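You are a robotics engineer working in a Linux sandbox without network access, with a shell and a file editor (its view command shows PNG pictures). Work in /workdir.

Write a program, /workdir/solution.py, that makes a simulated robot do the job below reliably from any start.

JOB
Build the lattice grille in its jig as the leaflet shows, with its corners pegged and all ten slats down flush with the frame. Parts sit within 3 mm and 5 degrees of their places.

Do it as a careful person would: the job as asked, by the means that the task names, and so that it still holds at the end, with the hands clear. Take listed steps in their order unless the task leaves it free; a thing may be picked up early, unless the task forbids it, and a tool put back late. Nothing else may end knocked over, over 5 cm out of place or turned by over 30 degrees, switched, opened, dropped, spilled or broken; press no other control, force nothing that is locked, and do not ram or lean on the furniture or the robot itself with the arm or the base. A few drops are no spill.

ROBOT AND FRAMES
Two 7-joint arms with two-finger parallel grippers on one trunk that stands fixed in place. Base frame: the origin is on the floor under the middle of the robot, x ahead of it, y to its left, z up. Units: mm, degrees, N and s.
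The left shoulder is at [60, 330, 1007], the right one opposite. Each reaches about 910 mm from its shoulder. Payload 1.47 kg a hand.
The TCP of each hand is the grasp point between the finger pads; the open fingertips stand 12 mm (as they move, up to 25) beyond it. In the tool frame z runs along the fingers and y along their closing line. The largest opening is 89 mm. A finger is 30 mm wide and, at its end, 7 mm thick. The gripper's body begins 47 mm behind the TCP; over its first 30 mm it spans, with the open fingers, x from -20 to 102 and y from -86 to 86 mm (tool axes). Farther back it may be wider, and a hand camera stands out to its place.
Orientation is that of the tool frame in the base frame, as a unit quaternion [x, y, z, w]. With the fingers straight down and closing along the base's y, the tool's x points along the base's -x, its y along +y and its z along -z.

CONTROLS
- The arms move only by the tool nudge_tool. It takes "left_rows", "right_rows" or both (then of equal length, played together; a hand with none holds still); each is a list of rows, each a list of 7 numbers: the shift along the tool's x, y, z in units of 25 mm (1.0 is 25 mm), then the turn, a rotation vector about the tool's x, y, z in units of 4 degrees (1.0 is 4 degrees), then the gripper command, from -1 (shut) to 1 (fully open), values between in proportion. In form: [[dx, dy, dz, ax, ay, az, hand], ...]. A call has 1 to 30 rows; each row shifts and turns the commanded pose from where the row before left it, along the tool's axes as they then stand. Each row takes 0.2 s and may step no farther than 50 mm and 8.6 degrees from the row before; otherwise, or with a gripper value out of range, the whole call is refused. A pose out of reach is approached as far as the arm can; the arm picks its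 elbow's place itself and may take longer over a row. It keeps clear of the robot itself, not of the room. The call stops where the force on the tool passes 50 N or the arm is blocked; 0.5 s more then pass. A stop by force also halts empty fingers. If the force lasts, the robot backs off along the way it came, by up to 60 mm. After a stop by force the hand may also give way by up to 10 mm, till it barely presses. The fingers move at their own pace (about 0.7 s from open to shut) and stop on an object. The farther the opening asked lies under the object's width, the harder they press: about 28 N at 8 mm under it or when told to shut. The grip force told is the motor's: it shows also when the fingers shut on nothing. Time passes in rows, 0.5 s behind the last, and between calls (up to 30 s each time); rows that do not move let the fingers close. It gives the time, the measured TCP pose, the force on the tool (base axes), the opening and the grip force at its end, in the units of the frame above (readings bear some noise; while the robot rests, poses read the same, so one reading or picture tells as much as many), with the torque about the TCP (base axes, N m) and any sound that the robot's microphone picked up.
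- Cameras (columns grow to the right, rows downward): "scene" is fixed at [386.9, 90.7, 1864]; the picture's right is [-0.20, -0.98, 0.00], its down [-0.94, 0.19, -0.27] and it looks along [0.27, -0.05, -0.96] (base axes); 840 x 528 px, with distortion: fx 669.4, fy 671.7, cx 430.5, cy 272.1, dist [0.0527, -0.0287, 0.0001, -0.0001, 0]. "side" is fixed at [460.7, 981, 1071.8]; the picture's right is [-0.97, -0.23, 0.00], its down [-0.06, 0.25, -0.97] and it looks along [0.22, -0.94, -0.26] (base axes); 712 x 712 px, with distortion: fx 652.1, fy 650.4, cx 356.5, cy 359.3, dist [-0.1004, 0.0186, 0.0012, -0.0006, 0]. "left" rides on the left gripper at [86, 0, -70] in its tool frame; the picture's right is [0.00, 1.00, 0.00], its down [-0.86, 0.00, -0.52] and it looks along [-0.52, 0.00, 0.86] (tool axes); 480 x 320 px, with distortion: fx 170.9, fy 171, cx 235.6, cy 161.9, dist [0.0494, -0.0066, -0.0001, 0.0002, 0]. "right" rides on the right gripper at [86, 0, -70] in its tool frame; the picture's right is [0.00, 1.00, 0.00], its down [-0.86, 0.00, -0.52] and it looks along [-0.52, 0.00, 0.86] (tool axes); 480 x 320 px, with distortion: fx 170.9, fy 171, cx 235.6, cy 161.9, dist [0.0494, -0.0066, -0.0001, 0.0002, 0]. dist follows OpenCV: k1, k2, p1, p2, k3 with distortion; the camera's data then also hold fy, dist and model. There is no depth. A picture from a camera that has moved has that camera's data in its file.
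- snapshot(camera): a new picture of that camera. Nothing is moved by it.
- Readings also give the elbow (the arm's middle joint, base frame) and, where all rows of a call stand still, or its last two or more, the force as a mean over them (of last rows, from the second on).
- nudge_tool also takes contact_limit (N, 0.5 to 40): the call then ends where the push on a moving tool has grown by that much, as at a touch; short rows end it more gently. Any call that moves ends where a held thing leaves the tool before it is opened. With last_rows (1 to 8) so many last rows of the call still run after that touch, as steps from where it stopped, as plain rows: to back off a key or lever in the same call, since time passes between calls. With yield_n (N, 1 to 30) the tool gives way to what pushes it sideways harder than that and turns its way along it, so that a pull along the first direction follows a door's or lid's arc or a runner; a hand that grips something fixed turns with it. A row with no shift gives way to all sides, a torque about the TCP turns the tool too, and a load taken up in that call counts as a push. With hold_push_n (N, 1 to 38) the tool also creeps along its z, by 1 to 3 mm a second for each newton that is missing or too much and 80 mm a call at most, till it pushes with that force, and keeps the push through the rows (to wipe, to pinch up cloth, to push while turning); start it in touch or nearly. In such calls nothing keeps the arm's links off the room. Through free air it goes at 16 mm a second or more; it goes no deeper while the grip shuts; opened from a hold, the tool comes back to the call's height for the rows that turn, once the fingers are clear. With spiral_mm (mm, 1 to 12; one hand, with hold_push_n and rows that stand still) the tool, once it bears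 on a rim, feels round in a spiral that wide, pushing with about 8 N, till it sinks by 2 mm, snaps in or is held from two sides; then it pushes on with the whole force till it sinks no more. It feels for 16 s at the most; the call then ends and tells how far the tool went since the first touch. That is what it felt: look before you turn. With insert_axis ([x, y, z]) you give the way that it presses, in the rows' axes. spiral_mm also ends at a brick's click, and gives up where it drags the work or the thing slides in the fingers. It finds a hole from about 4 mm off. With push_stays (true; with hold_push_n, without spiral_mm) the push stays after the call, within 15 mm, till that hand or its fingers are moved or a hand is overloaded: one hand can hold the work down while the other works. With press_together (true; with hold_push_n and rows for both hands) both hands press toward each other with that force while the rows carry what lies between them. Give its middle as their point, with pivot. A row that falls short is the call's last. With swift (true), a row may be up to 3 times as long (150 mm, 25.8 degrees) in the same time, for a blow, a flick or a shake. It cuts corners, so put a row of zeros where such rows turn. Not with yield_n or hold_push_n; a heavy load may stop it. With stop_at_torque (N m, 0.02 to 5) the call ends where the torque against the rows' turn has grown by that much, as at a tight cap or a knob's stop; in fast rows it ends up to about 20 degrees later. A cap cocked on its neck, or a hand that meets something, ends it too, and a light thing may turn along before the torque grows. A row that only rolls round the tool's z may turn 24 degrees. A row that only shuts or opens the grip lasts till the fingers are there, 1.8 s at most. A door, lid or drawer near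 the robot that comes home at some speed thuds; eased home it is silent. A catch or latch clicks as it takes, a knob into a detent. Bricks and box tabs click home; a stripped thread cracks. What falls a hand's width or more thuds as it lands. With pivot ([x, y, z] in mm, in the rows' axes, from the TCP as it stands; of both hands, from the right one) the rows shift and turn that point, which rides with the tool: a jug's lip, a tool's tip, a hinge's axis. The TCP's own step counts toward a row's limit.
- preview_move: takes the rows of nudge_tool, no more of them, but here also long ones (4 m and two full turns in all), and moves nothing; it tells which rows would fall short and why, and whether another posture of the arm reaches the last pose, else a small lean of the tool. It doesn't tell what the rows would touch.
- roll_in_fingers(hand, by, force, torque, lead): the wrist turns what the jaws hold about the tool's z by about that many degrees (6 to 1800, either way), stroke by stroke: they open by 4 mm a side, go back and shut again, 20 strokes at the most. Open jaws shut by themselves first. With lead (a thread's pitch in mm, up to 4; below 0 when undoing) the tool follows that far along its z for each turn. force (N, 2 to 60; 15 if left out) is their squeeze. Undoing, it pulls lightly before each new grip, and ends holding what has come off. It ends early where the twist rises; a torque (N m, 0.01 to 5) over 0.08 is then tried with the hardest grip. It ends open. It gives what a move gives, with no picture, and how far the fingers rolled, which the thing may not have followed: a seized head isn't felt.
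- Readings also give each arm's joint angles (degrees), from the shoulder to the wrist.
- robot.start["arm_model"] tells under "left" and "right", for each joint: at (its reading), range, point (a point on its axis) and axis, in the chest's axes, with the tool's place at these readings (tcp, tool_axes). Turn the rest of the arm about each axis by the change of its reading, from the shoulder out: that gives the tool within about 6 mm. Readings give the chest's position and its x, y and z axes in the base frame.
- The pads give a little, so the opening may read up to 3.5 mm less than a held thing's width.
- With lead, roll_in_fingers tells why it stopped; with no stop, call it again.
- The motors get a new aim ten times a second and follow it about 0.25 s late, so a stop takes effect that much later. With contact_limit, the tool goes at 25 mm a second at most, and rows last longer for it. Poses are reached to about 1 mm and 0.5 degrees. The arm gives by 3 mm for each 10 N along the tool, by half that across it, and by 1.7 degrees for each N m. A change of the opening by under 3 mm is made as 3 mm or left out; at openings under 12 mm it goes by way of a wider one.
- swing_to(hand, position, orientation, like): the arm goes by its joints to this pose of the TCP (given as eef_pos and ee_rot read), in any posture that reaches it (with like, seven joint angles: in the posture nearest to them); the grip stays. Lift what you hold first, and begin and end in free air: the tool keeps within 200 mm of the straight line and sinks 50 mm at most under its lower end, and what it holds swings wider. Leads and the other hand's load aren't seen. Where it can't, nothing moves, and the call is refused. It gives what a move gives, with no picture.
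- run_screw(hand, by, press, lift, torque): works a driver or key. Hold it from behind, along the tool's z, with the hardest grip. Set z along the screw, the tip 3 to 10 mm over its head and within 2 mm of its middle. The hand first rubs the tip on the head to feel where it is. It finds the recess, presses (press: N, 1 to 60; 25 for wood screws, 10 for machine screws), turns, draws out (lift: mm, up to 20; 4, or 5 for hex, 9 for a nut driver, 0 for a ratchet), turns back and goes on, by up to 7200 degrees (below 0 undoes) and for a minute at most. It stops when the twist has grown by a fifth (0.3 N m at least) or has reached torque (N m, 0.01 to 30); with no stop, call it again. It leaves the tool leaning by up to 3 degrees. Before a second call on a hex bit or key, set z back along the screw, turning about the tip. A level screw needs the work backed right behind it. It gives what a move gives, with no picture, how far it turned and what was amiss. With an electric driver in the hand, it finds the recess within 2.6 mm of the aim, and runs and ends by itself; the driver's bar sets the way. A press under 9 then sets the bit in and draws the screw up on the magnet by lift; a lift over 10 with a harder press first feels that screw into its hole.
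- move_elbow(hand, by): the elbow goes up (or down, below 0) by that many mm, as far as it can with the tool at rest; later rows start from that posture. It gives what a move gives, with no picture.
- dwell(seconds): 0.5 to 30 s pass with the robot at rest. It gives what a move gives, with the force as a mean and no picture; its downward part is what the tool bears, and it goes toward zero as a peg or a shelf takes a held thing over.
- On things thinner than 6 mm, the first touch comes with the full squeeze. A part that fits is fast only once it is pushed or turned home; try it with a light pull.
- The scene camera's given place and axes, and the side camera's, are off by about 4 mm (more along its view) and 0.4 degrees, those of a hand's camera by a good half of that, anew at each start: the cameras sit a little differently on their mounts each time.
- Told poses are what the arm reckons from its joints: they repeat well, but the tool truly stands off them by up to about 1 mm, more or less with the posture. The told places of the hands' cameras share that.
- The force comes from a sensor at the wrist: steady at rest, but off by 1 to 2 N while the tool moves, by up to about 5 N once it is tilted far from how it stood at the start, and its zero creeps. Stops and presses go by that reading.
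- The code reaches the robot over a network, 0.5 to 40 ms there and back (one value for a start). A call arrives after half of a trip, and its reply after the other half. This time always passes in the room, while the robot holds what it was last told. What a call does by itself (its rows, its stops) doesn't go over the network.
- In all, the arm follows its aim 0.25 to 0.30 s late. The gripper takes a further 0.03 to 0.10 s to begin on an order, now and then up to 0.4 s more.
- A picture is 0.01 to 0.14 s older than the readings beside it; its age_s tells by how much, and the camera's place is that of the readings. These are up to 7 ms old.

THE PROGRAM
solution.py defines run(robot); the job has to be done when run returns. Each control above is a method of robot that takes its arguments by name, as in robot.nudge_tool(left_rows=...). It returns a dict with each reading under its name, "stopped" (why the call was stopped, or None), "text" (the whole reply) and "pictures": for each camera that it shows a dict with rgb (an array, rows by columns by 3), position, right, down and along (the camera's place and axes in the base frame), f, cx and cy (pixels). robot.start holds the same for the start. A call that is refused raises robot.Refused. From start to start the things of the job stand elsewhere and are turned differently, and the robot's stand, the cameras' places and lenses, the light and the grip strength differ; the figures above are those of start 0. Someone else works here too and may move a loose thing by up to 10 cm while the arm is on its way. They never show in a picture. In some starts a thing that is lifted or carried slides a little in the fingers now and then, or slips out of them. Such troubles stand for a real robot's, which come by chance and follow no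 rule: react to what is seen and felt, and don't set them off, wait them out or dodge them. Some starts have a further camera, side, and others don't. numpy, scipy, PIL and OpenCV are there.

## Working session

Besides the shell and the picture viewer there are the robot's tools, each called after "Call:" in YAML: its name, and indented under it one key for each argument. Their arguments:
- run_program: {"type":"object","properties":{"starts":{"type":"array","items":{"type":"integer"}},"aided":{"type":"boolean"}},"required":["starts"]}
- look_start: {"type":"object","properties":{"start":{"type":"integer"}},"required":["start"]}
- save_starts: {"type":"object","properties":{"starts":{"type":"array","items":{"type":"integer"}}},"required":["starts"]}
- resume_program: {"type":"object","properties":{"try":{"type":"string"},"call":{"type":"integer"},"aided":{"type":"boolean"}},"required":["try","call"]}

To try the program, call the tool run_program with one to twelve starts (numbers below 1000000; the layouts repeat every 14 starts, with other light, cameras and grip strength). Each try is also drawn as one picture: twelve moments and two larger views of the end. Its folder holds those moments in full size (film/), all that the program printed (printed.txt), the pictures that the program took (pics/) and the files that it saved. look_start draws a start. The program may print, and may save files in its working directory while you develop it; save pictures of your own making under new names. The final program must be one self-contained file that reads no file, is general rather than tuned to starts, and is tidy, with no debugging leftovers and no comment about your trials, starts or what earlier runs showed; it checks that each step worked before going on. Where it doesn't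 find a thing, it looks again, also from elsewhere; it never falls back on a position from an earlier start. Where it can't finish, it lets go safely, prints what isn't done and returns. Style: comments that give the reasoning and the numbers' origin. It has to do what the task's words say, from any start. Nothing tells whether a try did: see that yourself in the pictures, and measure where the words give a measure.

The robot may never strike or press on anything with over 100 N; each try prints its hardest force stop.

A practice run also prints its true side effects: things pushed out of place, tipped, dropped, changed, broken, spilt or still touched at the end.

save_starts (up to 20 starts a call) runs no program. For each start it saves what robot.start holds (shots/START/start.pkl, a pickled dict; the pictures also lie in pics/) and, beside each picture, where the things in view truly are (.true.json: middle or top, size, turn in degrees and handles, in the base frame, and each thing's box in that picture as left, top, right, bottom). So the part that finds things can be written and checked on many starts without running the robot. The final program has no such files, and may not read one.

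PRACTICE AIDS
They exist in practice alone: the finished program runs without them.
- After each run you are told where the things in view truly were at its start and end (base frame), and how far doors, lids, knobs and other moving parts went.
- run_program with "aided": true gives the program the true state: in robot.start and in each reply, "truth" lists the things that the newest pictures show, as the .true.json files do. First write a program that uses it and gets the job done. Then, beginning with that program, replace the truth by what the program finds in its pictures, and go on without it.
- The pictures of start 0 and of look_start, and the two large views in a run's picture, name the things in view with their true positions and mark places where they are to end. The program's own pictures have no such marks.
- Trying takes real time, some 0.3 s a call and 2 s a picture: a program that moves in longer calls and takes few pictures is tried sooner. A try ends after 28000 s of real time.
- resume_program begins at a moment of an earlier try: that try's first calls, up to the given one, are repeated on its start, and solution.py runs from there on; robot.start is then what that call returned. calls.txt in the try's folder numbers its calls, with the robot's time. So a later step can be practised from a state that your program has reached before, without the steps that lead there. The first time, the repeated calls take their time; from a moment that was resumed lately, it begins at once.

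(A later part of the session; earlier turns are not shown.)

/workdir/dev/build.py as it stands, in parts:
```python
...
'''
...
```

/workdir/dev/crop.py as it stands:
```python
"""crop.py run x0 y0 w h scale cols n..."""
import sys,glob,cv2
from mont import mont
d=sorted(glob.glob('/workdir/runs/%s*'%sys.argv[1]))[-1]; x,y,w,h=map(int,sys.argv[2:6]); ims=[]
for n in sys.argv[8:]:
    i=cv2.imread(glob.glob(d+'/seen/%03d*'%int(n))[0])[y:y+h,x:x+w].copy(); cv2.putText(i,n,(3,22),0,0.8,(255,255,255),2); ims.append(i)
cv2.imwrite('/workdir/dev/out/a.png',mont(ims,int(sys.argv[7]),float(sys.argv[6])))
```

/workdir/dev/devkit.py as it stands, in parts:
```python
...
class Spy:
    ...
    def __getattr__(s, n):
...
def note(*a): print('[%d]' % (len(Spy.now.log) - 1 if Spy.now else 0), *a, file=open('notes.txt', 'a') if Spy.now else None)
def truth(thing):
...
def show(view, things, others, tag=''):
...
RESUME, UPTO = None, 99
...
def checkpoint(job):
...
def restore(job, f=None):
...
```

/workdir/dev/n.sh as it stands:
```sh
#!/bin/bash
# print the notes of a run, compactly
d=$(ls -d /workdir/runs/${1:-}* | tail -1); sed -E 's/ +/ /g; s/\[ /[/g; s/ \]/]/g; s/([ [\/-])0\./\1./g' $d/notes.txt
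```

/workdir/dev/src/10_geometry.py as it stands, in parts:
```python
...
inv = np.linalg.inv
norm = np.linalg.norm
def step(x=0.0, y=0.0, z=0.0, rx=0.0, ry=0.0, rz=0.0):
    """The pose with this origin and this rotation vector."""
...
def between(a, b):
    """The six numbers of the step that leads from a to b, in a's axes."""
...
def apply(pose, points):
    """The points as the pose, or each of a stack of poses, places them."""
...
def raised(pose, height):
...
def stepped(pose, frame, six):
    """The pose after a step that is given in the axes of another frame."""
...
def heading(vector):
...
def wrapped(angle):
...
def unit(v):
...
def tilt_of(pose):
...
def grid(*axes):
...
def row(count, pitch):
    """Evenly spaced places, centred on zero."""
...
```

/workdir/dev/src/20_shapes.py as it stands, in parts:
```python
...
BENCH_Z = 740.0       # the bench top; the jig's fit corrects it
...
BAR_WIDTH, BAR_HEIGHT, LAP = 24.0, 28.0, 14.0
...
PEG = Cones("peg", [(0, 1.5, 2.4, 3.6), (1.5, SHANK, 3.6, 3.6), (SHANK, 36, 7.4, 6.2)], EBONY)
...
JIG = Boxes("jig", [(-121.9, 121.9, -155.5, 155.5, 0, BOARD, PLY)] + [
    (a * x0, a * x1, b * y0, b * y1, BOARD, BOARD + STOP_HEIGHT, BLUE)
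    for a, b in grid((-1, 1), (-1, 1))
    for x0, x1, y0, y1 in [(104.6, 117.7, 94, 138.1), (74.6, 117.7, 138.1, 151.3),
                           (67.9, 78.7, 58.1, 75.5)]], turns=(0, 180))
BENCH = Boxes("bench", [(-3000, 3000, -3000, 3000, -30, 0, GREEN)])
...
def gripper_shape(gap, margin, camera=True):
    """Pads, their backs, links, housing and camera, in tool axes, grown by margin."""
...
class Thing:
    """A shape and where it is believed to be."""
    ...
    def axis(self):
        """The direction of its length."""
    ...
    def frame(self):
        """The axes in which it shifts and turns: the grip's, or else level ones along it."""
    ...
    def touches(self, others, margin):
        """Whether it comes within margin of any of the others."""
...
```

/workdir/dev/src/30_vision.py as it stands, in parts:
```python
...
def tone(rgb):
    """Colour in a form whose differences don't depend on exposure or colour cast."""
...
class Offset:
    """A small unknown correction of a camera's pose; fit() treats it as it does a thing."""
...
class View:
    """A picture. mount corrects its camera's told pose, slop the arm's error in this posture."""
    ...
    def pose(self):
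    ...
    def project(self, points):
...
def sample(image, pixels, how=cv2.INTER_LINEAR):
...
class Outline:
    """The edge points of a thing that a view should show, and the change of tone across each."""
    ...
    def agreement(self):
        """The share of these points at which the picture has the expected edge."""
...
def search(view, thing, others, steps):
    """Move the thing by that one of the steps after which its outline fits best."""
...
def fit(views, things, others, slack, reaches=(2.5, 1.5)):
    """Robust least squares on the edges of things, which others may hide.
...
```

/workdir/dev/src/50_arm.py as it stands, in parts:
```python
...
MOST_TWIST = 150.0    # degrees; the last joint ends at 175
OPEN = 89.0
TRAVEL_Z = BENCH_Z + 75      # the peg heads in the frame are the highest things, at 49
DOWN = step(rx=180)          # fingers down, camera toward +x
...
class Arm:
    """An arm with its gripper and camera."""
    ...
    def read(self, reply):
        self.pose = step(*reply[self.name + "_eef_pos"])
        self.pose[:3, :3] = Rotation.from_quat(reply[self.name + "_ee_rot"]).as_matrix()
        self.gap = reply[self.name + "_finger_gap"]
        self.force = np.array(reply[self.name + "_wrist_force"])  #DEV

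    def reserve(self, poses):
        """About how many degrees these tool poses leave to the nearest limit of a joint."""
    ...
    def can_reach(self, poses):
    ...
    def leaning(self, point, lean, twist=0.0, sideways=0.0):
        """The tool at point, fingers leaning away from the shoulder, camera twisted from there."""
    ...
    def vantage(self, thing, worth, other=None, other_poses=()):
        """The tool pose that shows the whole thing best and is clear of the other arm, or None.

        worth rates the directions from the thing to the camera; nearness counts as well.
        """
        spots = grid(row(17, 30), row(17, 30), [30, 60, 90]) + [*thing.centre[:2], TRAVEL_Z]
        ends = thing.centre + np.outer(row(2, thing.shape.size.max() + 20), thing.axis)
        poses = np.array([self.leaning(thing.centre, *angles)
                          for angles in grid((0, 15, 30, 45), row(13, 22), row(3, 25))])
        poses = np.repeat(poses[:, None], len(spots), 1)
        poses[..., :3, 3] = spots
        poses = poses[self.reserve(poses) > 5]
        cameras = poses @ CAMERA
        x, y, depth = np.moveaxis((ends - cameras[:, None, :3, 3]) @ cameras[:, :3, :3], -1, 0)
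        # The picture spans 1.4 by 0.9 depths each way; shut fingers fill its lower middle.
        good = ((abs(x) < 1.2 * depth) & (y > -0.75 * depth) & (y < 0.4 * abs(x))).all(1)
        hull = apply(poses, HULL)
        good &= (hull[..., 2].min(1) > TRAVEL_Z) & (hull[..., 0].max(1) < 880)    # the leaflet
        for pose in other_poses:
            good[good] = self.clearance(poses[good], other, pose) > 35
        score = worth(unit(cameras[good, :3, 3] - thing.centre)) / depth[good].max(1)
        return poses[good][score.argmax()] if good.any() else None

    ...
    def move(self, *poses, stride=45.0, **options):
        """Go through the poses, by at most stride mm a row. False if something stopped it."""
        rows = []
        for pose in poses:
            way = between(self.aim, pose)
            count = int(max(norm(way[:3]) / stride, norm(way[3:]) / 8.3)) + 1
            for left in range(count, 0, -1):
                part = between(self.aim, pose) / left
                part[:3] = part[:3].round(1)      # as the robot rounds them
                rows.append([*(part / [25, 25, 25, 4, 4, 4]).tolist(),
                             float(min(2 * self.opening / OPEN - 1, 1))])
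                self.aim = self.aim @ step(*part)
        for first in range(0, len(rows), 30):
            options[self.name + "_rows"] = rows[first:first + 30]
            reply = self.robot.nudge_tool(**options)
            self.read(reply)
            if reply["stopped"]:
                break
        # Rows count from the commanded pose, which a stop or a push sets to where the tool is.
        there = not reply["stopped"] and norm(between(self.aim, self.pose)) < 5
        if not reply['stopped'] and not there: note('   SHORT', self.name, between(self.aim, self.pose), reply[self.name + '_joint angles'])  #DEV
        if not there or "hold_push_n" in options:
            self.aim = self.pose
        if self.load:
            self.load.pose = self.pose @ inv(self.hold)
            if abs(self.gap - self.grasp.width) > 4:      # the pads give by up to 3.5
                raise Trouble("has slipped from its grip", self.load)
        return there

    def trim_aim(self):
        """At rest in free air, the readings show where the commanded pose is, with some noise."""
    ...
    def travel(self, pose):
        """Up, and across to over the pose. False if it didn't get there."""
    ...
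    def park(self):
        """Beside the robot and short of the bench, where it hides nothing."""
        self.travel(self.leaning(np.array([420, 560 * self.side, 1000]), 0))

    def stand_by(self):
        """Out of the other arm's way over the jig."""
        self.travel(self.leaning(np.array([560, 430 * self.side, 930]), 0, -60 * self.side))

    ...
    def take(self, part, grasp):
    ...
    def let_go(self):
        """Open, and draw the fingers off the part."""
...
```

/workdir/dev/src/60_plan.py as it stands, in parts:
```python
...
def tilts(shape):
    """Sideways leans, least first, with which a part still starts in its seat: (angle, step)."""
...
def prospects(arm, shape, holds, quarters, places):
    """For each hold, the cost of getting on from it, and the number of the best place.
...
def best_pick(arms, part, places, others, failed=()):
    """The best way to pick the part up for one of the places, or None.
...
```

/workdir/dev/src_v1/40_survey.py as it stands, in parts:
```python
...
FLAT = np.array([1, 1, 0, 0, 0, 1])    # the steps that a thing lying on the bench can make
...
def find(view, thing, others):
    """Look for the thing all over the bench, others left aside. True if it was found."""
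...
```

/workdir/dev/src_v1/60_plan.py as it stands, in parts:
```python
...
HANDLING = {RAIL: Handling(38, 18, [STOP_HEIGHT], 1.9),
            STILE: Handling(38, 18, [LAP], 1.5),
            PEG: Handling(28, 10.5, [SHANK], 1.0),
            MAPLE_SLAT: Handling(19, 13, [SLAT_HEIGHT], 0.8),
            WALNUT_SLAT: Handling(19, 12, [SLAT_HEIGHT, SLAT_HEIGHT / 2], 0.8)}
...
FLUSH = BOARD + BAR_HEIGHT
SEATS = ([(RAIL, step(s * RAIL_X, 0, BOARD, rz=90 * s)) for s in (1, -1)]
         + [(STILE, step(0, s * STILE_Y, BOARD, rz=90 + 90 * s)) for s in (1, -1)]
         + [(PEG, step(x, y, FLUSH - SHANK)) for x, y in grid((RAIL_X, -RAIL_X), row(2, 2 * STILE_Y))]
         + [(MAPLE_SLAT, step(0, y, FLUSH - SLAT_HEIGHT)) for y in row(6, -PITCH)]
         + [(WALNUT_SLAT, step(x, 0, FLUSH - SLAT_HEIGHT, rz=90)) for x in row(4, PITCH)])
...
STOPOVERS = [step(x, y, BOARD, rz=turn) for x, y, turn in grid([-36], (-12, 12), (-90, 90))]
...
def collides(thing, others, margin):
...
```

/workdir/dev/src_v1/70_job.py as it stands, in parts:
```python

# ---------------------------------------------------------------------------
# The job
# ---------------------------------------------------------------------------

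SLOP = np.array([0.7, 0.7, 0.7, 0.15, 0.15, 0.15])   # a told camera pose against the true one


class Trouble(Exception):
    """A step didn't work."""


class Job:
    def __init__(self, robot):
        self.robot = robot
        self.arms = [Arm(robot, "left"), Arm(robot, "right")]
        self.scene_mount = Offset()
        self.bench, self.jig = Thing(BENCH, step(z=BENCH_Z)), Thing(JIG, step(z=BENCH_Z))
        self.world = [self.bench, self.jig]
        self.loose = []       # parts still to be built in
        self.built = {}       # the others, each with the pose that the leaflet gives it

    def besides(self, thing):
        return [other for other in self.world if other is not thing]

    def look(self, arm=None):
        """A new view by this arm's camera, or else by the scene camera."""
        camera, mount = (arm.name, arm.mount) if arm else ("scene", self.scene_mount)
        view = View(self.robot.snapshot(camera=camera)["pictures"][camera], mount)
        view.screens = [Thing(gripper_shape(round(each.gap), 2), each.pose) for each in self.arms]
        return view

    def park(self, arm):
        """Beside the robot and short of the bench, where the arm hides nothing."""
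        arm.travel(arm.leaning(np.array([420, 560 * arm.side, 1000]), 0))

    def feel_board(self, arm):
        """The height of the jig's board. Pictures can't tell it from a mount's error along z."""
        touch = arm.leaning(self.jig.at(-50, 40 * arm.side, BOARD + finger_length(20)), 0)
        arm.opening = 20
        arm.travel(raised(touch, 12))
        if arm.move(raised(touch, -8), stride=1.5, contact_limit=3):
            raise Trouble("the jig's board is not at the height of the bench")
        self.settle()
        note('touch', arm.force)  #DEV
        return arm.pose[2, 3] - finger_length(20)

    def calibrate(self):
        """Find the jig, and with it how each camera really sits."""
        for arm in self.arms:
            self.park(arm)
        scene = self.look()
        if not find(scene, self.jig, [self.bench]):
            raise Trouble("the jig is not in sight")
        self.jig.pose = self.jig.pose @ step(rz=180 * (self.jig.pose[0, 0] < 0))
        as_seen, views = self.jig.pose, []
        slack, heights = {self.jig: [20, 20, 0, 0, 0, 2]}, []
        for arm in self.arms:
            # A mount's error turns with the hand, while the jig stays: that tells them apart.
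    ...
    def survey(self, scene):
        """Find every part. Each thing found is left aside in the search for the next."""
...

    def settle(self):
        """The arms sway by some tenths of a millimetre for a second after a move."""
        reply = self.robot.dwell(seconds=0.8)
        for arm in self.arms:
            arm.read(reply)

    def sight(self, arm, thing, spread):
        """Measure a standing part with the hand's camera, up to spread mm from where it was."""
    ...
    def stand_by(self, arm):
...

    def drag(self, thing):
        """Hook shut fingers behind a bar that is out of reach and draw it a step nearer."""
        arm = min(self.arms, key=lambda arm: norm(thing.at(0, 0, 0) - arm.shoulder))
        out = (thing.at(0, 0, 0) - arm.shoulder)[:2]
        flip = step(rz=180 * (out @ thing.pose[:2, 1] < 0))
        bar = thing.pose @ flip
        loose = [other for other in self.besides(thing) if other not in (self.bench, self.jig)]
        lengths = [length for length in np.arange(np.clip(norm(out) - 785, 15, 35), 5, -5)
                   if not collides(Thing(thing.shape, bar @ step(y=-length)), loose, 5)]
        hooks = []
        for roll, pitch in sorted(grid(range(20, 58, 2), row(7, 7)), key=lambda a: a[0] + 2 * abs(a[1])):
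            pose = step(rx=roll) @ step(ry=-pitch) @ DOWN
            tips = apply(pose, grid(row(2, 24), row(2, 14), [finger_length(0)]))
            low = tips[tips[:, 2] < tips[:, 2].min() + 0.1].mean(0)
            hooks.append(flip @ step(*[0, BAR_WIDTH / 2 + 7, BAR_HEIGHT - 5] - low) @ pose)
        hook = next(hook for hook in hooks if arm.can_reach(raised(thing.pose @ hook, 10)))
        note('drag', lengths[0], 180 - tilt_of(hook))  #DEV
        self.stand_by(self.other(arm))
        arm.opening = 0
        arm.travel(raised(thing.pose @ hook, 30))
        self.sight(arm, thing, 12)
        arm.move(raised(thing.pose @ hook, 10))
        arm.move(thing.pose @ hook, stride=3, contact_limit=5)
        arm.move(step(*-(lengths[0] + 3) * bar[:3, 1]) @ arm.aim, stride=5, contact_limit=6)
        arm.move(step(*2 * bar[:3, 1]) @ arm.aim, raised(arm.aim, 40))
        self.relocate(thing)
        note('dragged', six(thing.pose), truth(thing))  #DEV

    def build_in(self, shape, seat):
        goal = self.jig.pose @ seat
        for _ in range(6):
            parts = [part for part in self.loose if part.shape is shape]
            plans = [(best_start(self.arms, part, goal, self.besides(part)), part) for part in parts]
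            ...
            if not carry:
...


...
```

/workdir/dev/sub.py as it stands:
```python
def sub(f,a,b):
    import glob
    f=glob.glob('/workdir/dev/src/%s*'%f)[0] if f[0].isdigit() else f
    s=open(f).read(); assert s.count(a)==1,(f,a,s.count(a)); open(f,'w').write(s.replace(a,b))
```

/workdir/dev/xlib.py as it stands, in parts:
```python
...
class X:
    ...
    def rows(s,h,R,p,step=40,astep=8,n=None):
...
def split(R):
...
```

```bash
cd /workdir/dev; python - <<'E'
s=open('src_v1/70_job.py').read()
cal=s[s.index('    def feel_board'):s.index('    def settle')]
cal=cal.replace('self.park(arm)','arm.park()').replace('''        arm.travel(raised(touch, 12))
''','''        arm.travel(touch)
        arm.move(raised(touch, 12), contact_limit=5)
''')
open('src/70_job.py','w').write('''

# ---------------------------------------------------------------------------
# The job
# ---------------------------------------------------------------------------

SLOP = np.array([0.7, 0.7, 0.7, 0.15, 0.15, 0.15])   # a told camera pose against the true one
FAR_AND_NEAR = 4, 2.5, 1.5                           # px; the reaches of a usual fit
# Aims to try at a rim, in mm; the joints stick by about the 0.4 mm of play.
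TRIES = [(0, 0), (0, 0), (0.6, 0), (-0.6, 0), (0, 0.6), (0, -0.6)]


class Job:
    def __init__(self, robot):
        self.robot = robot
        self.arms = [Arm(robot, "left"), Arm(robot, "right")]
        self.scene_mount = Offset()
        self.bench, self.jig = Thing(BENCH, step(z=BENCH_Z)), Thing(JIG, step(z=BENCH_Z))
        self.world = [self.bench, self.jig]
        self.loose = []       # parts still to be built in
        self.built = {}       # the others, each with the pose that the leaflet gives it

    def besides(self, thing):
        return [other for other in self.world if other is not thing]

    def other(self, arm):
        return self.arms[arm is self.arms[0]]

    def look(self, arm=None):
        """A new view by this arm's camera, or else by the scene camera."""
        camera, mount = (arm.name, arm.mount) if arm else ("scene", self.scene_mount)
        view = View(self.robot.snapshot(camera=camera)["pictures"][camera], mount)
        view.screens = [Thing(gripper_shape(round(each.gap), 2, each is not arm), each.pose)
                        for each in self.arms]
        return view

    def settle(self):
        """The arms sway by some tenths of a millimetre for a second after a move."""
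        reply = self.robot.dwell(seconds=0.8)
        for arm in self.arms:
            arm.read(reply)

'''+cal+'''    def sight(self, arm, part, spread):
        """Measure a resting part with the hand's camera, up to spread mm from where it was."""
        self.settle()
        arm.trim_aim()
        view = self.look(arm)
        before = part.frame  #DEV
        shifts, turning = np.arange(-spread, spread + 1, 1.5), abs(part.axis[2]) < 0.9
        search(view, part, self.world, grid(shifts, shifts, [0], [0], [0], row(7, 0.6 * turning)))
        fit([view], [part], self.world, {part: [3, 3, 0.6, 0, 0, 2 * turning]}, (3, 1.5, 1.5))
        note('sight', part.shape.name, between(before, part.frame), show(view, [part], self.world), truth(part))  #DEV
        if Outline(view, part, self.world).agreement() < 0.4:
            raise Trouble("is not where it was", part)

    def pick(self, arm, part, grasp):
        """Close in on the part, looking twice, and lift it."""
        def tool(height):
            return part.pose @ stepped(grasp.pose, grasp.pivot, (0, 0, height))

        self.other(arm).stand_by()
        arm.opening = grasp.opening
        arm.travel(tool(50))
        self.sight(arm, part, 12)
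        arm.move(tool(grasp.depth + 5), contact_limit=6)
        self.sight(arm, part, 3)
        if not arm.move(tool(grasp.depth + 2), tool(0), stride=4, contact_limit=6):
            if norm(between(arm.pose, tool(0))) > 2.5:
                raise Trouble("has something in the fingers' way", part)
            arm.move(raised(arm.aim, 1))      # the tips are on what the part lies on
        arm.take(part, grasp)
        arm.move(raised(arm.aim, 32), stride=8)

    def views_of_frame(self, arms):
        """Views by these arms, each tied to the jig; they also show if a bar has shifted."""
        self.settle()
        views = [self.look(arm) for arm in arms]
        bars = [part for part in self.built if part.shape in BARS]
        fit(views, bars + [self.jig], self.world,
            {view.slop: SLOP for view in views} | {bar: [0.2, 0.2, 0, 0, 0, 0.1] for bar in bars},
            FAR_AND_NEAR)
        for arm, view in zip(arms, views):
            arm.bias = view.pose @ inv(view.told @ arm.mount.pose)
        return views

    def watch(self, arm, slid=1.0):
        """Measure how the load lies in the fingers. slid scales how far it may have moved there.

        The arm's own camera lies in the pads' plane and shows only what is
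        across it. Sliding and pitching show from the side, to the other hand.
        """
        part, views = arm.load, self.views_of_frame([arm, self.other(arm)])
        part.pose = arm.bias @ arm.pose @ inv(arm.hold)
        before = part.frame  #DEV
        turn = 120 / part.shape.size.max()      # degrees that move its ends by a millimetre
        search(views[1], part, self.world, grid(row(17, 1.5 * slid), [0], row(11, 1.5 * slid),
                                                [0], row(2 * int(8 / turn) + 1, 1.5 * turn), [0]))
        roll = 2 * slid if part.shape in (PEG, *BARS) else 0.2
        fit(views, [part], self.world, {part: [2, 1, 2, roll, 3, 0.5]}, FAR_AND_NEAR)
        note('  held', between(before, part.frame), *[show(v, [part, self.jig, *self.built], self.world) for v in views])  #DEV
        if max(Outline(view, part, self.world).agreement() for view in views) < 0.35:
            raise Trouble("can't be made out in the fingers", part)
        arm.hold = inv(part.pose) @ arm.bias @ arm.pose

    def true_seat(self, shape, nominal):
        """The seat as it really lies: its ends go with the rails or stiles that carry them."""
        ends = apply(nominal, [(x, 0, 0) for x in row(2, shape.size[0] - 8)])
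        shifts = []
        for end in ends:
            moved = [apply(part.pose @ inv(pose), end) - end for part, pose in self.built.items()
                     if part.shape in BARS and part.shape is not shape
                     and abs(apply(inv(pose), end)[1]) < BAR_WIDTH / 2]
            shifts.append(np.mean(moved or [np.zeros(3)], axis=0))
        turn = wrapped(heading(np.diff(ends + shifts, axis=0)[0]) - heading(nominal[:, 0]))
        return step(*np.mean(shifts, axis=0)[:2]) @ nominal @ step(rz=turn * (shape is not PEG))

    def least_tilt(self, arm, place):
        for _, tilt in tilts(arm.load.shape):
            if arm.can_reach(place @ tilt @ arm.hold):
                return tilt
        return None

    def seat(self, arm, nominal):
        """Thread the load into its seat, by sight and touch, and let it go."""
        part, helper, rim = arm.load, self.other(arm), HANDLING[arm.load.shape].rim
        tilt = self.least_tilt(arm, raised(nominal, rim))
        note('seat', part.shape.name, arm.name, 'tilt', tilt_of(tilt).round())  #DEV

        def tool(height, x=0, y=0):
            place = self.true_seat(part.shape, nominal) @ step(x, y, height)
            return inv(arm.bias) @ place @ tilt @ arm.hold

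        arm.travel(tool(rim))
        across = tool(rim)[:3, 1]
        helper.travel(helper.vantage(Thing(part.shape, raised(nominal, rim + 10)),
                                     lambda way: abs(way @ across), arm, [arm.aim, tool(0)]))
        self.watch(arm)
        tilt = self.least_tilt(arm, raised(nominal, rim))
        if tilt is None:
            return      # it has turned so far in the fingers that it needs another grip
        arm.trim_aim()
        arm.move(tool(rim + 18), stride=12)
        for x, y in TRIES:
            arm.move(tool(rim + 3), contact_limit=5)
            self.watch(arm, 0.4)
            note('  above', between(self.true_seat(part.shape, nominal), part.pose))  #DEV
            arm.trim_aim()
            arm.move(tool(rim + 3, x, y))
            arm.move(tool(rim - 5, x, y), stride=2, contact_limit=4)
            self.watch(arm, 0.4)
            note('  dipped', between(self.true_seat(part.shape, nominal), part.pose), arm.force)  #DEV
            if offsets(part, nominal)[:, 2].max() < rim - 2:
                break
        else:
            raise Trouble("doesn't go into its seat", part)
        if tilt_of(tilt) < 2.5:
            arm.move(raised(arm.aim, -offsets(part, nominal)[:, 2].min()), stride=3, contact_limit=4)
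        arm.let_go()
        part.pose = self.true_seat(part.shape, nominal)
        views = self.views_of_frame([arm, helper])
        fit(views, [part], self.world, {part: [1, 1, 2, 0.1, 1, 0.5 * (part.shape is not PEG)]}, FAR_AND_NEAR)
        note('  placed', between(nominal, part.pose), *[show(v, [part], self.world) for v in views], truth(part))  #DEV
        part.pose = nominal @ step(*between(nominal, part.pose) * FLAT)
        self.built[part] = nominal
        self.loose.remove(part)

    def set_down(self, arm, place):
        part, tool = arm.load, place @ self.least_tilt(arm, place) @ arm.hold
        arm.travel(tool)
        arm.move(raised(tool, -2), stride=4, contact_limit=4)
        arm.let_go()
        part.pose = place

    def relocate(self, part):
        for arm in self.arms:
            arm.park()
        if not find(self.look(), part, self.besides(part)):
            raise Trouble("is not in sight", part)

'''+s[s.index('    def drag'):s.index('    def build_in')].replace('self.stand_by(self.other(arm))','self.other(arm).stand_by()').replace('collides(Thing(thing.shape, bar @ step(y=-length)), loose, 5)','Thing(thing.shape, bar @ step(y=-length)).touches(loose, 5)')+'''    def places(self, part, seats):
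        """Where the part may be put next, with the cost of each place."""
        shape, others = part.shape, self.besides(part)
        places = [(seats[0] @ step(rz=turn), 0) for turn in shape.turns]
        if shape is PEG:
            # Only one arm reaches a far corner; in the other, a peg serves a near one.
            return places + [(seats[-1] @ step(rz=turn), OTHER_SEAT_COST) for turn in shape.turns]
        stops = [Thing(shape, self.jig.pose @ stop) for stop in STOPOVERS if shape in BARS]
        picks = [best_pick(self.arms, stop, places, others) for stop in stops
                 if not Thing(shape, raised(stop.pose, 6)).touches(others, 5)]
        return places + [(pick.part.pose, pick.cost + STOPOVER_COST) for pick in picks if pick]

    def advance(self, shape, seats):
        arm = next((arm for arm in self.arms if arm.load), None)
        if arm:
            places = self.places(arm.load, seats)
            number = prospects(arm, shape, arm.hold[None], arm.grasp.quarters, places)[1][0]
            place = places[number][0]
            if any(norm((place - seat)[:3, 3]) < 1 for seat in seats):
                self.seat(arm, place)
            else:
                self.set_down(arm, place)
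            return
        parts = [part for part in self.loose if part.shape is shape]
        picks = [best_pick(self.arms, part, self.places(part, seats), self.besides(part))
                 for part in parts]
        if any(picks):
            pick = min(filter(None, picks), key=lambda pick: pick.cost)
            note('pick', pick.arm.name, describe(pick.grasp), pick.cost.round(1))  #DEV
            self.pick(pick.arm, pick.part, pick.grasp)
        else:
            self.drag(parts[0])


def offsets(part, seat):
    """How far the two ends of the part are from where the seat would have them."""
    half = np.eye(3)[2 if part.shape is PEG else 0] * part.shape.size / 2
    ends = part.shape.bounds.mean(0) + [-half, half]
    return apply(part.pose, ends) - apply(seat, ends)


def run(robot):
    job = Job(robot)
    if not restore(job):  #DEV
        job.survey(job.calibrate())
    while len(job.built) < min(UPTO, 18):
        if not any(arm.load for arm in job.arms): checkpoint(job)  #DEV
        shape = SEATS[len(job.built)][0]
        job.advance(shape, [job.jig.pose @ seat for kind, seat in SEATS[len(job.built):] if kind is shape])
    checkpoint(job)  #DEV
''')
E
cat >> devkit.py <<'E'
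def describe(g):
    M = (inv(g.pivot) @ g.pose @ inv(DOWN))[:3, :3]; roll, mp, _ = Rotation.from_matrix(M).as_euler('XYZ', degrees=True)
    return 'q%d s%.0f t%.0f p%.0f r%.0f d%.0f' % (g.quarters, g.pivot[0, 3] / 33.4, g.pivot[0, 0], -mp, roll, g.depth)
def packv(v): return dict(rgb=v.rgb.astype(np.uint8), matrix=v.matrix, distortion=v.distortion, pose=v.pose, screens=[(s.shape.boxes, s.pose) for s in v.screens])
def packw(w): return [(t.shape.name, t.pose) for t in w]
E
python build.py
```

```text
1369 lines
```

Call:
run_program:
  starts: [5,6]
  aided: true

```text
start 5: the program ran to its end; ended at 439 s after 260 calls; force stops 0; side effects: grille peg is still touched; picture: runs/015_start5/film.png
truly, at the start (base frame, mm): long frame rail middle [673.0, 220.0, 754.0], turned -6.0 degrees; short frame stile middle [802.0, -318.0, 754.0], turned -79.0 degrees; long frame rail middle [695.0, 284.0, 754.0], turned -2.0 degrees; short frame stile middle [923.0, -288.0, 754.0], turned -78.0 degrees; maple slat middle [538.0, -257.0, 758.0], turned -88.0 degrees; maple slat middle [576.0, -256.0, 758.0], turned -88.0 degrees; maple slat middle [614.0, -255.0, 758.0], turned -88.0 degrees; maple slat middle [652.0, -254.0, 758.0], turned -88.0 degrees; maple slat middle [690.0, -253.0, 758.0], turned -88.0 degrees; maple slat middle [728.0, -252.0, 758.0], turned -88.0 degrees; walnut slat middle [644.0, 460.0, 758.0], turned 5.0 degrees; walnut slat middle [648.0, 422.0, 758.0], turned 5.0 degrees; walnut slat middle [651.0, 385.0, 758.0], turned 5.0 degrees; walnut slat middle [655.0, 347.0, 758.0], turned 5.0 degrees; corner peg middle [564.0, 28.0, 761.0], turned -99.0 degrees; corner peg middle [557.0, -17.0, 761.0], turned -99.0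 degrees
truly, at the end (base frame, mm): long frame rail middle [827.0, 20.0, 763.0], turned 90.0 degrees; short frame stile middle [736.0, 145.0, 763.0], turned -180.0 degrees; long frame rail middle [643.0, 20.0, 763.0], turned -90.0 degrees; short frame stile middle [735.0, -105.0, 763.0], turned 0.0 degrees; maple slat middle [538.0, -257.0, 758.0], turned -88.0 degrees; maple slat middle [576.0, -256.0, 758.0], turned -88.0 degrees; maple slat middle [614.0, -255.0, 758.0], turned -88.0 degrees; maple slat middle [652.0, -254.0, 758.0], turned -88.0 degrees; maple slat middle [690.0, -253.0, 758.0], turned -88.0 degrees; maple slat middle [728.0, -252.0, 758.0], turned -88.0 degrees; walnut slat middle [644.0, 460.0, 758.0], turned 5.0 degrees; walnut slat middle [648.0, 422.0, 758.0], turned 5.0 degrees; walnut slat middle [651.0, 385.0, 758.0], turned 5.0 degrees; walnut slat middle [655.0, 347.0, 758.0], turned 5.0 degrees; corner peg middle [564.0, 29.0, 761.0], turned -99.0 degrees; corner peg middle [557.0, -17.0, 761.0], turned -99.0 degrees

start 6: the program ran to its end; ended at 320 s after 192 calls; force stops 0; side effects: grille peg is still touched; picture: runs/015_start6/film.png
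truly, at the start (base frame, mm): long frame rail middle [711.0, 219.0, 754.0], turned -2.0 degrees; short frame stile middle [823.0, -298.0, 754.0], turned -91.0 degrees; long frame rail middle [715.0, 267.0, 754.0], turned -1.0 degrees; short frame stile middle [884.0, -247.0, 754.0], turned -93.0 degrees; maple slat middle [563.0, -263.0, 758.0], turned -98.0 degrees; maple slat middle [600.0, -268.0, 758.0], turned -98.0 degrees; maple slat middle [638.0, -274.0, 758.0], turned -98.0 degrees; maple slat middle [676.0, -279.0, 758.0], turned -98.0 degrees; maple slat middle [713.0, -284.0, 758.0], turned -98.0 degrees; maple slat middle [751.0, -289.0, 758.0], turned -98.0 degrees; walnut slat middle [717.0, 448.0, 758.0], turned 11.0 degrees; walnut slat middle [724.0, 411.0, 758.0], turned 11.0 degrees; walnut slat middle [731.0, 374.0, 758.0], turned 11.0 degrees; walnut slat middle [739.0, 337.0, 758.0], turned 11.0 degrees; corner peg middle [561.0, 62.0, 761.0], turned -91.0 degrees; corner peg middle [560.0, 16.0, 761.0], turned -91.0 degrees
truly, at the end (base frame, mm): long frame rail middle [827.0, 19.0, 763.0], turned 90.0 degrees; short frame stile middle [735.0, 144.0, 763.0], turned -180.0 degrees; long frame rail middle [643.0, 20.0, 763.0], turned -90.0 degrees; short frame stile middle [735.0, -106.0, 763.0], turned 0.0 degrees; maple slat middle [563.0, -263.0, 758.0], turned -98.0 degrees; maple slat middle [600.0, -268.0, 758.0], turned -98.0 degrees; maple slat middle [638.0, -274.0, 758.0], turned -98.0 degrees; maple slat middle [676.0, -279.0, 758.0], turned -98.0 degrees; maple slat middle [713.0, -284.0, 758.0], turned -98.0 degrees; maple slat middle [751.0, -289.0, 758.0], turned -98.0 degrees; walnut slat middle [717.0, 448.0, 758.0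], turned 11.0 degrees; walnut slat middle [724.0, 411.0, 758.0], turned 11.0 degrees; walnut slat middle [731.0, 374.0, 758.0], turned 11.0 degrees; walnut slat middle [739.0, 337.0, 758.0], turned 11.0 degrees; corner peg middle [561.0, 62.0, 761.0], turned -91.0 degrees; corner peg middle [560.0, 16.0, 761.0], turned -91.0 degrees
```

```bash
cd /workdir; dev/n.sh 015_start6 | grep -v 'sight\|gap\|check' | cut -c1-130 | head -120;  dev/n.sh 015_start5 | tail -12
```

```text
[16] STOP row 11 touch
[17] touch [. -.1 .2]
[31] STOP row 9 ( touch
[32] touch [-.1 . .1]
[33] heights [748.97 749.97]
[33] jig [735.35 19.36 740.67 . -. .02] [array([.52, -.2 , -3.59, -.06, .02, -.03]), array([-.83, .38, -2.78, -.07, .08, .17])]
[33] pick right q0 s-2 t1 p35 r-0 d18 39.3
[43] seat rail right tilt 16.0
[48] held [-1.7 -.72 .73 -.28 .08 .17] #3 127/.98/.26 #4 215/.73/.28
[53] held [.47 .1 -.94 .38 -.16 -.05] #5 127/1.00/.19 #6 198/.94/.09
[53] above [-.06 -1.03 12.02 -15.82 .06 .09]
[58] held [.06 .28 -.08 .42 -.02 -.02] #7 131/.99/.13 #8 191/1.00/.09
[58] dipped [-.12 -.98 6.93 -15.57 -.1 .07] [-1.4 .4 2.5]
[63] placed [-.65 -.19 -.11 -.01 . -.03] #9 230/.96/.12 #10 233/.91/.11 true[-.94 .26 -.36] y90 t0
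[63] pick left q0 s0 t1 p10 r0 d18 .0
[73] seat rail left tilt .0
[78] held [.2 .59 -.18 1.8 .04 -.06] #13 102/.99/.19 #14 153/.86/.16
[83] held [.04 -.14 .32 -.36 -.18 -.04] #15 105/1.00/.22 #16 201/.89/.20
[83] above [-.21 -.48 12.69 -.21 .05 -.04]
[88] held [-.24 -.03 .05 .11 .01 .03] #17 105/1.00/.21 #18 195/.83/.16
[88] dipped [-.21 -.18 4.35 -.1 .07 -.01] [.3 . -1.3]
[94] placed [-.33 -.48 -.17 -. .01 .03] #19 224/.99/.17 #20 211/.79/.19 true[-.47 .36 -.3] y-90 t0
[94] pick right q0 s0 t-1 p35 r-15 d18 10.0
[104] seat stile right tilt .0
[109] held [1.02 -1.01 .53 -1.65 -.08 .23] #23 105/.98/.36 #24 100/1.00/.11
[114] held [.22 .23 -.08 .76 .19 -.01] #25 104/.99/.28 #26 119/.88/.11
[114] above [-.39 -.61 16.65 -.99 -.18 -.32]
[119] held [-.08 .53 -.32 .35 -.02 -.09] #27 105/.99/.27 #28 113/.81/.08
[119] dipped [-.23 -.47 9.17 -.07 -.12 -.04] [-.9 .5 -1.]
[125] placed [-.21 .02 .04 -. -.09 .01] #29 164/1.00/.22 #30 160/1.00/.08 true[-.52 -.34 -.5] y-180 t0
[125] drag 35.0 34.0
[136] dragged [849.71 -245.09 738.48 -. -. -100.98] true[-.71 1.09 1.52] y-101 t0
[136] pick right q0 s0 t1 p-0 r18 d18 10.0
[146] seat stile right tilt .0
[151] held [.21 -.43 -2.28 1.07 -.29 .35] #34 118/.65/.17 #35 66/.94/.10
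[156] held [-.65 -.07 -.62 -.37 .11 -.12] #36 113/.84/.23 #37 121/.79/.13
[156] above [-.62 -.42 15.77 -.42 .19 -.05]
[161] held [.24 -.26 -.02 -.24 -.06 -.09] #38 111/.87/.26 #39 119/.83/.12
[161] dipped [-.03 -.69 9.22 -.44 -.19 -.1] [.3 -.1 -.9]
[167] placed [.05 -.4 -.09 -.02 .03 -.22] #40 224/.94/.19 #41 125/.89/.14 true[-.46 .04 -.37] y0 t0
[167] pick right q0 s0 t1 p25 r-0 d10 1.5
[177] seat peg right tilt .0
[182] held [.93 -.18 -.35 -.08 .34 .] #44 30/.80/.30 #45 39/1.00/.11
[187] held [-.16 -.16 -2.5 .02 -.47 -.] #46 7/1.00/.10 #47 26/.77/.22
[187] above [-.38 . 25.05 -.37 -.23 -.]
[192] held [-.01 .04 .6 .08 .45 -.01] #48 6/1.00/.11 #49 7/1.00/.14
[192] Traceback (most recent call last):
 File "solution.py", line 1275, in advance
 self.seat(arm, place)
 ~~~~~~~~~^^^^^^^^^^^^
 File "solution.py", line 1198, in seat
 self.watch(arm, .4)
 ~~~~~~~~~~^^^^^^^^^^
 File "solution.py", line 1150, in watch
 raise Trouble("can't be made out in the fingers", part)
<run_path>.Trouble: the peg can't be made out in the fingers

[192] cpu 28 time 320.4
[260] Traceback (most recent call last):
 File "solution.py", line 1275, in advance
 self.seat(arm, place)
 ~~~~~~~~~^^^^^^^^^^^^
 File "solution.py", line 1198, in seat
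 self.watch(arm, .4)
 ~~~~~~~~~~^^^^^^^^^^
 File "solution.py", line 1150, in watch
 raise Trouble("can't be made out in the fingers", part)
<run_path>.Trouble: the peg can't be made out in the fingers

[260] cpu 34 time 438.8
```

```bash
cd /workdir; python dev/crop.py 015_start6 0 0 960 640 0.5 3 44 45 47 46 49 41; dev/n.sh 015_start5 | grep 'pick\|drag\|STOP\|SHORT\|dipped\|heights\|jig' | cut -c1-120;  dev/n.sh 014_start6 | grep 'heights\|jig' | cut -c1-150
```

```text
[16] STOP row 10 touch
[31] STOP row 11 touch
[33] heights [749.87 748.37]
[33] jig [734.76 18.82 740.32 -. -. .07] [array([-1.75, .72, .73, -.13, .32, -.3]), array([2.23, -1.25, -7.02, -.22, -.0
[33] pick right q0 s-2 t1 p35 r-0 d18 39.3
[58] dipped [-.16 -.94 6.03 -16.72 -.27 .04] [1.2 .3 2.3]
[63] pick left q0 s0 t1 p10 r0 d18 .0
[88] dipped [.14 .32 4.03 -. -.34 .22] [-.1 . -.8]
[94] pick right q0 s0 t1 p20 r3 d18 8.5
[107] STOP row 17 touch
[109] pick left q0 s0 t-1 p10 r0 d18 .0
[134] dipped [-.21 -.56 9.18 -.58 -.09 .19] [-.2 -.2 -.5]
[140] drag 35.0 48.0
[146] STOP row 4 ( touch
[151] dragged [921.57 -287.41 741.77 -. . -77.82] true[.43 -.59 -1.77] y-78 t0
[151] drag 35.0 48.0
[162] dragged [887.09 -293.68 741.69 -. . -87.1] true[.91 -1.32 -1.69] y-87 t0
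[162] drag 35.0 34.0
[173] dragged [850.36 -293.77 742.04 -. -. -99.82] true[.64 -1.23 -2.04] y-100 t0
[173] pick right q0 s0 t1 p5 r18 d18 9.5
[182] SHORT right [-.12 -2.5 -4.33 .16 .15 .08] [-160.3, -88.2, 103.2, 28.4, 71.4, 67.5, 94.0]
[183] SHORT right [.08 2.95 4.34 -.24 .08 -.11] [-159.5, -85.7, 102.7, 29.6, 70.9, 69.8, 93.2]
[198] dipped [.46 -.09 8.79 .44 -.16 .13] [-.9 -.3 -.4]
[204] pick right q0 s0 t1 p25 r-0 d10 1.5
[229] dipped [-.52 .01 19.48 .19 .18 .06] [-1. -.1 .2]
[235] pick left q0 s0 t1 p20 r0 d10 1.0
[31] heights [748.87 750.07]
[31] jig [735.42 19.53 740.67 -. -. .01] [array([.58, -.15, -3.31, -.06, .04, -.]), array([-.76, .15, -2.76, -.07, .06, .21])]
```

View /workdir/dev/out/a.png

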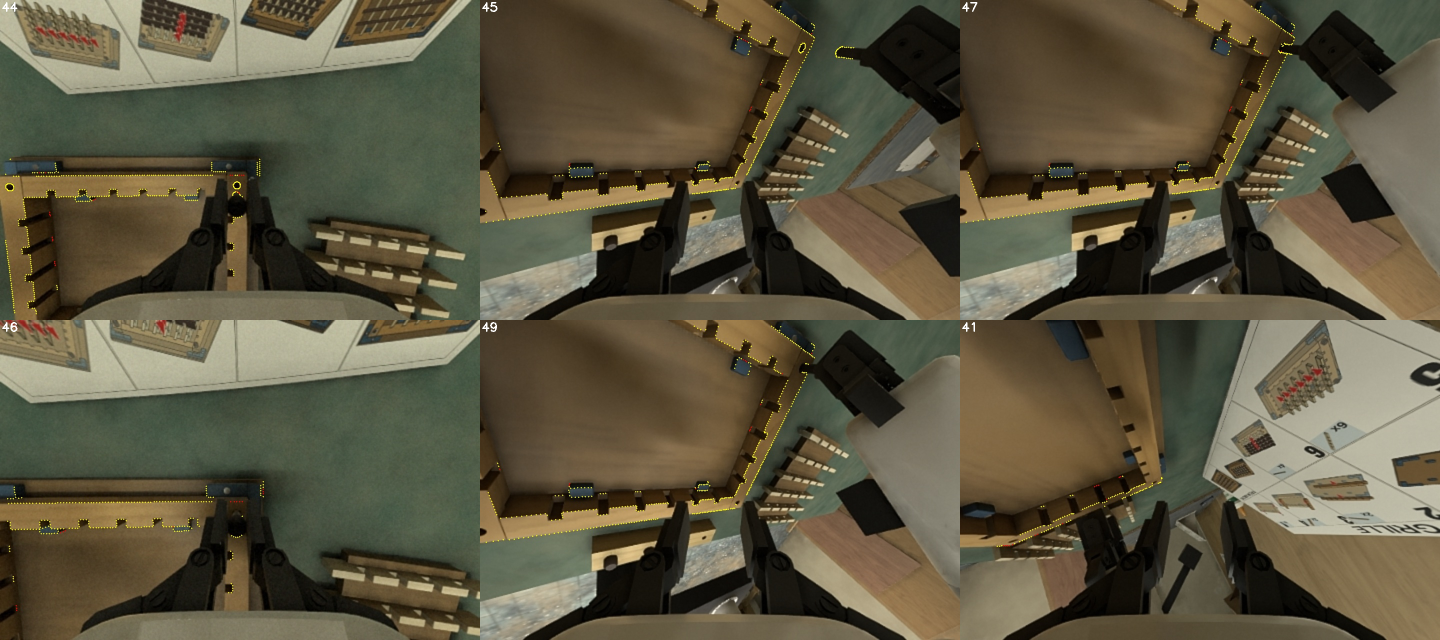

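```bash
cd /workdir; python - <<'E'
import pickle,glob,numpy as np
np.set_printoptions(precision=0,suppress=True,linewidth=200)
for d in sorted(glob.glob('runs/01[45]*'))[2:]:
    L=pickle.load(open(d+'/log.pkl','rb')); print(d)
    for h in 'left','right':
        o=[]
        for i,(n,k,r) in enumerate(L):
            if h+'_rows' in k and abs(r[h+'_eef_pos'][0]-420)<3: o.append(str(np.array(r[h+'_joint angles'])[:3]))
        print('  ',h,np.array(L[0][2][h+'_joint angles'])[:3],*o[:5])
L=pickle.load(open('runs/015_start5/log.pkl','rb'))
print(L[182][2]['text'][:330]); print(L[183][2]['text'][:200])
for i in range(141,149):
    n,k,r=L[i]
    if 'time' in r: print(i,n,r['right_eef_pos'],r['right_wrist_force'],r['right_joint angles'])
for h in 'left','right': print([r[h+'_joint angles'] for n,k,r in L if h+'_rows' in k and abs(r[h+'_eef_pos'][0]-560)<3][:2])
E
```

```text
runs/014_start3
   left [ 38. -21. -15.] [-12. -10. -19.] [-37.  -9.   4.]
   right [ 83. -28. -50.] [ 19. -14. -47.] [-13. -10. -19.]
runs/014_start4
   left [-41. -14.  -3.] [-22.  -9. -10.] [-49. -10.  15.] [-54. -10.  20.] [-49. -10.  15.]
   right [ 80. -32. -45.] [ 18. -13. -46.] [-13. -10. -18.] [-60. -10.  26.] [-63. -11.  28.]
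runs/014_start5
   left [ 38. -19. -14.] [-12. -10. -19.] [-36. -10.   3.] [-32.  -9.  -0.] [-30.  -9.  -3.]
   right [-39.   8.  -3.] [-31.  -9.  -2.] [-58. -11.  24.] [-117.  -35.   69.] [-115.  -34.   68.]
runs/014_start6
   left [-53. -15.   8.] [-33.  -9.   0.] [-63. -11.  28.] [-64. -11.  29.]
   right [ 79. -36. -47.] [ 18. -14. -46.] [-13. -10. -18.] [-68. -11.  33.]
runs/015_start5
   left [ 38. -19. -14.] [-12. -10. -19.] [-37. -10.   4.] [-36.  -9.   3.] [-33.  -9.   1.] [-36.  -9.   3.]
   right [-39.   8.  -3.] [-31.  -9.  -2.] [-57. -10.  23.] [-123.  -47.   68.] [-121.  -44.   68.] [-120.  -43.   68.]
runs/015_start6
   left [-53. -15.   8.] [-33.  -9.   0.] [-65. -11.  30.] [-88. -15.  50.]
   right [ 79. -36. -47.] [ 18. -14. -46.] [-13. -10. -18.] [-113.  -31.   67.]
time: 334.8
left_eef_pos: [560.0, 430.9, 930.4]
left_ee_rot: [0.911, -0.412, -0.002, -0.002]
left_wrist_force: [-0.1, -0.3, 0.2]
left_mean force: [0.15, -0.1, 0.12]
left_torque: [0.04, -0.02, 0.0]
left_finger_gap: 38.1
left_finger_force: 0.1
left_joint angles: [-23.0, 9.9, 12.4, 111.3, -2.8, 59.1, -58.1]
left_elbow: [157.1, 359.
time: 336.2
left_eef_pos: [560.0, 430.9, 930.4]
left_ee_rot: [0.911, -0.412, -0.002, -0.002]
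left_wrist_force: [0.1, -0.3, 0.4]
left_torque: [0.03, 0.01, 0.0]
left_finger_gap: 38.1
left_finger_force: 
141 nudge_tool [794.8, -6.4, 874.9] [-0.9, -0.1, 0.1] [-133.4, -67.2, 124.0, 65.6, 106.9, 58.8, 55.7]
142 nudge_tool [927.4, -287.6, 852.4] [-0.9, -0.7, 0.2] [-158.8, -86.6, 109.5, 37.6, 102.8, 40.4, 47.4]
143 dwell [926.8, -287.0, 852.8] [-0.6, -0.2, 0.2] [-158.5, -86.4, 109.7, 38.1, 103.0, 40.6, 46.8]
145 nudge_tool [928.3, -287.0, 798.7] [-0.9, 0.1, 0.7] [-163.2, -93.2, 110.2, 29.1, 104.4, 35.6, 47.7]
146 nudge_tool [929.3, -287.1, 790.6] [-1.2, -0.3, 1.0] [-167.4, -95.9, 107.7, 21.5, 103.1, 34.9, 52.5]
147 nudge_tool [891.2, -294.3, 789.7] [-0.7, -0.4, 0.1] [-149.5, -84.4, 116.9, 56.6, 113.6, 36.7, 28.1]
148 nudge_tool [890.8, -294.3, 829.5] [-0.7, -0.3, 0.2] [-147.7, -80.6, 115.0, 59.8, 110.7, 39.4, 29.9]
[[-23.8, 9.2, 13.4, 112.0, -2.8, 58.8, -57.8], [-33.6, 10.6, 23.7, 111.1, -5.0, 59.4, -56.6]]
[[-123.7, -35.4, 99.3, 109.2, 37.8, 69.0, -86.4], [-122.0, -48.0, 90.7, 107.9, 49.4, 77.6, -93.9]]
```

```bash
cd /workdir/dev; python - <<'E'
from sub import sub
sub('50','''        self.gap = reply[self.name + "_finger_gap"]
''','''        self.gap = reply[self.name + "_finger_gap"]
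        # Once the upper arm has passed the upright, the shoulder works the wrong way round.
        self.flipped = reply[self.name + "_joint angles"][1] < 0
''')
sub('50','''        self.travel(self.leaning(np.array([420, 560 * self.side, 1000]), 0))
''','''        pose = self.leaning(np.array([420, 660 * self.side, 900]), 0)
        self.travel(pose)
        if self.flipped:
            self.read(self.robot.swing_to(
                hand=self.name, position=pose[:3, 3].tolist(), like=ELBOW_UP,
                orientation=Rotation.from_matrix(pose[:3, :3]).as_quat().tolist()))
            self.aim = self.pose
            note('   swung', self.name, Spy.now.last[self.name + '_joint angles'], between(pose, self.pose))  #DEV
''')
sub('50','''        self.travel(self.leaning(np.array([560, 430 * self.side, 930]), 0, -60 * self.side))''','''        if self.flipped:
            self.park()
        self.travel(self.leaning(np.array([560, 460 * self.side, 880]), 0, -60 * self.side))''')
sub('50','OPEN = 89.0\n','ELBOW_UP = [-42, 17, 0, 105, 0, 57, 0]     # joint angles at the parking place\nOPEN = 89.0\n')
sub('50','''        # Rows count from''','''        if not reply["stopped"] and norm(between(self.aim, self.pose)) > 3:
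            self.read(self.robot.dwell(seconds=1.0))      # it may only be late
        # Rows count from''')
sub('50','''good = ((abs(x) < 1.2 * depth) & (y > -0.75 * depth) & (y < 0.4 * abs(x))).all(1)''','''good = ((np.hypot(x / 1.15, y / 0.7) < depth) & (y < 0.3 * abs(x))).all(1)''')
sub('50','''        score = worth(unit(cameras[good, :3, 3] - thing.centre)) / depth[good].max(1)
''','''        ways = cameras[good, :3, 3] - thing.centre
        score = worth(unit(ways)) / (depth[good].max(1) + norm(ways, axis=1))
''')
sub('50','thing.shape.size.max() + 20','thing.shape.size.max() + 50')
sub('70','''        before = part.frame  #DEV
        turn =''','''        if part.shape is PEG and part.pose[2, 3] < self.jig.pose[2, 3] + FLUSH + 15:
            return      # its tip can't be told from the dark hole
        before = part.frame  #DEV
        turn =''')
E
cat >> devkit.py <<'E'
DROP, SEED = {}, 0      # shape name -> chance per long carry
_init = Job.__init__
def _job_init(self, robot): _init(self, robot); Spy.job = self
Job.__init__ = _job_init
def _nudge(s, **k):
    call = s.__getattr__('nudge_tool'); h = 'left' if 'left_rows' in k else 'right'; arm = s.job.arms[h == 'right']; rows = k[h + '_rows']
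    if 'rng' not in s.__dict__: s.rng = np.random.default_rng(SEED + int(1000 * abs(s.start['left_eef_pos'][0]))); s.dropped = []
    if arm.load and len(k) == 1 and norm(np.sum(rows, 0)[:3]) > 3 and arm.load not in s.dropped and s.rng.random() < DROP.get(arm.load.shape.name.split()[0], 0):
        n = int(s.rng.integers(2, max(3, int(len(rows) * s.rng.choice([0.5, 1]))))); rows = [list(r) for r in rows[:n + 2]]; s.dropped.append(arm.load)
        for r in rows[n:]: r[6] = float(2 * (arm.grasp.width + 16) / OPEN - 1)
        note('   TEST DROP', arm.load.shape.name, n, len(k[h + '_rows'])); call(**{h + '_rows': rows})
        return dict(call(**{h + '_rows': [[0] * 6 + [-1]]}), stopped='the held thing left the tool')
    return call(**k)
Spy.nudge_tool = _nudge
E
cat > e6.py <<'E'
# collect pictures of dropped parts
def run(robot):
    job = Job(robot); data = []
    if not restore(job): job.survey(job.calibrate())
    for a in job.arms: a.park()
    first = (packv(job.look()), packw(job.world))
    for k in TODO:
        shape = SEATS[k][0]
        try:
            for _ in range(3): job.advance(shape, [job.jig.pose @ SEATS[k][1]])
        except Trouble as t:
            note(t); part = t.part
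            for a in job.arms: a.load = None; a.park()
            part.pivot = None; job.loose.remove(part)
            if 'slipped' not in str(t): continue
            job.world.remove(part)
            views = [job.look()]
            # where the picture changed most, away from where the part was
            d = norm(tone(cv2.GaussianBlur(views[0].rgb, (0, 0), 1.5)) - tone(cv2.GaussianBlur((data[-1]['views'][0] if data else first[0])['rgb'].astype(np.float32), (0, 0), 1.5)), axis=2)
            T = [x for x in robot.last['truth'] if shape.name in x['name']]; known = [w.centre for w in job.world if w.shape is shape] + [np.array(x['truth']['centre']) for x in data if x['truth']]
            T = [x for x in T if min([norm(x['centre'] - c) for c in known] + [99]) > 5]
            if T: c, yaw = T[0]['centre'], T[0]['yaw']
            else:
                G = grid(np.arange(500, 860, 2.), np.arange(-200, 250, 2.), [752]); px = views[0].project(G)
                for n_, p_ in first[1]:
                    if n_ == 'peg': cv2.circle(d, tuple(views[0].project(apply(p_, [(0, 0, 30)]))[0].astype(int).tolist()), 8, 0, -1)
                c, yaw = G[sample(cv2.GaussianBlur(d, (0, 0), 3), px.reshape(180, -1, 2)).argmax()], 0
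            guess = Thing(shape, step(*c, rz=yaw) @ step(ry=90 * (shape is PEG)) @ step(*-shape.bounds.mean(0))); note('  at', c, T[:1])
            arm = min(job.arms, key=lambda a: norm(guess.centre - a.shoulder)); arm.opening = 60
            for s in (1, -1, 0):
                side = s * guess.frame[:3, 1] if s else np.array([0, 0, 3.])
                p = arm.vantage(guess, lambda way: 1 + 0.6 * way @ side)
                if p is None: note('no vantage'); continue
                arm.travel(p); job.settle(); views.append(job.look(arm))
            data.append(dict(name=shape.name, views=[packv(v) for v in views], world=packw(job.world), truth=T[0] if T else None, first=first))
            _pk.dump(data, open('drops.pkl', 'wb'))
    for a in job.arms: a.park()
E
python build.py
```

```text
1400 lines
```

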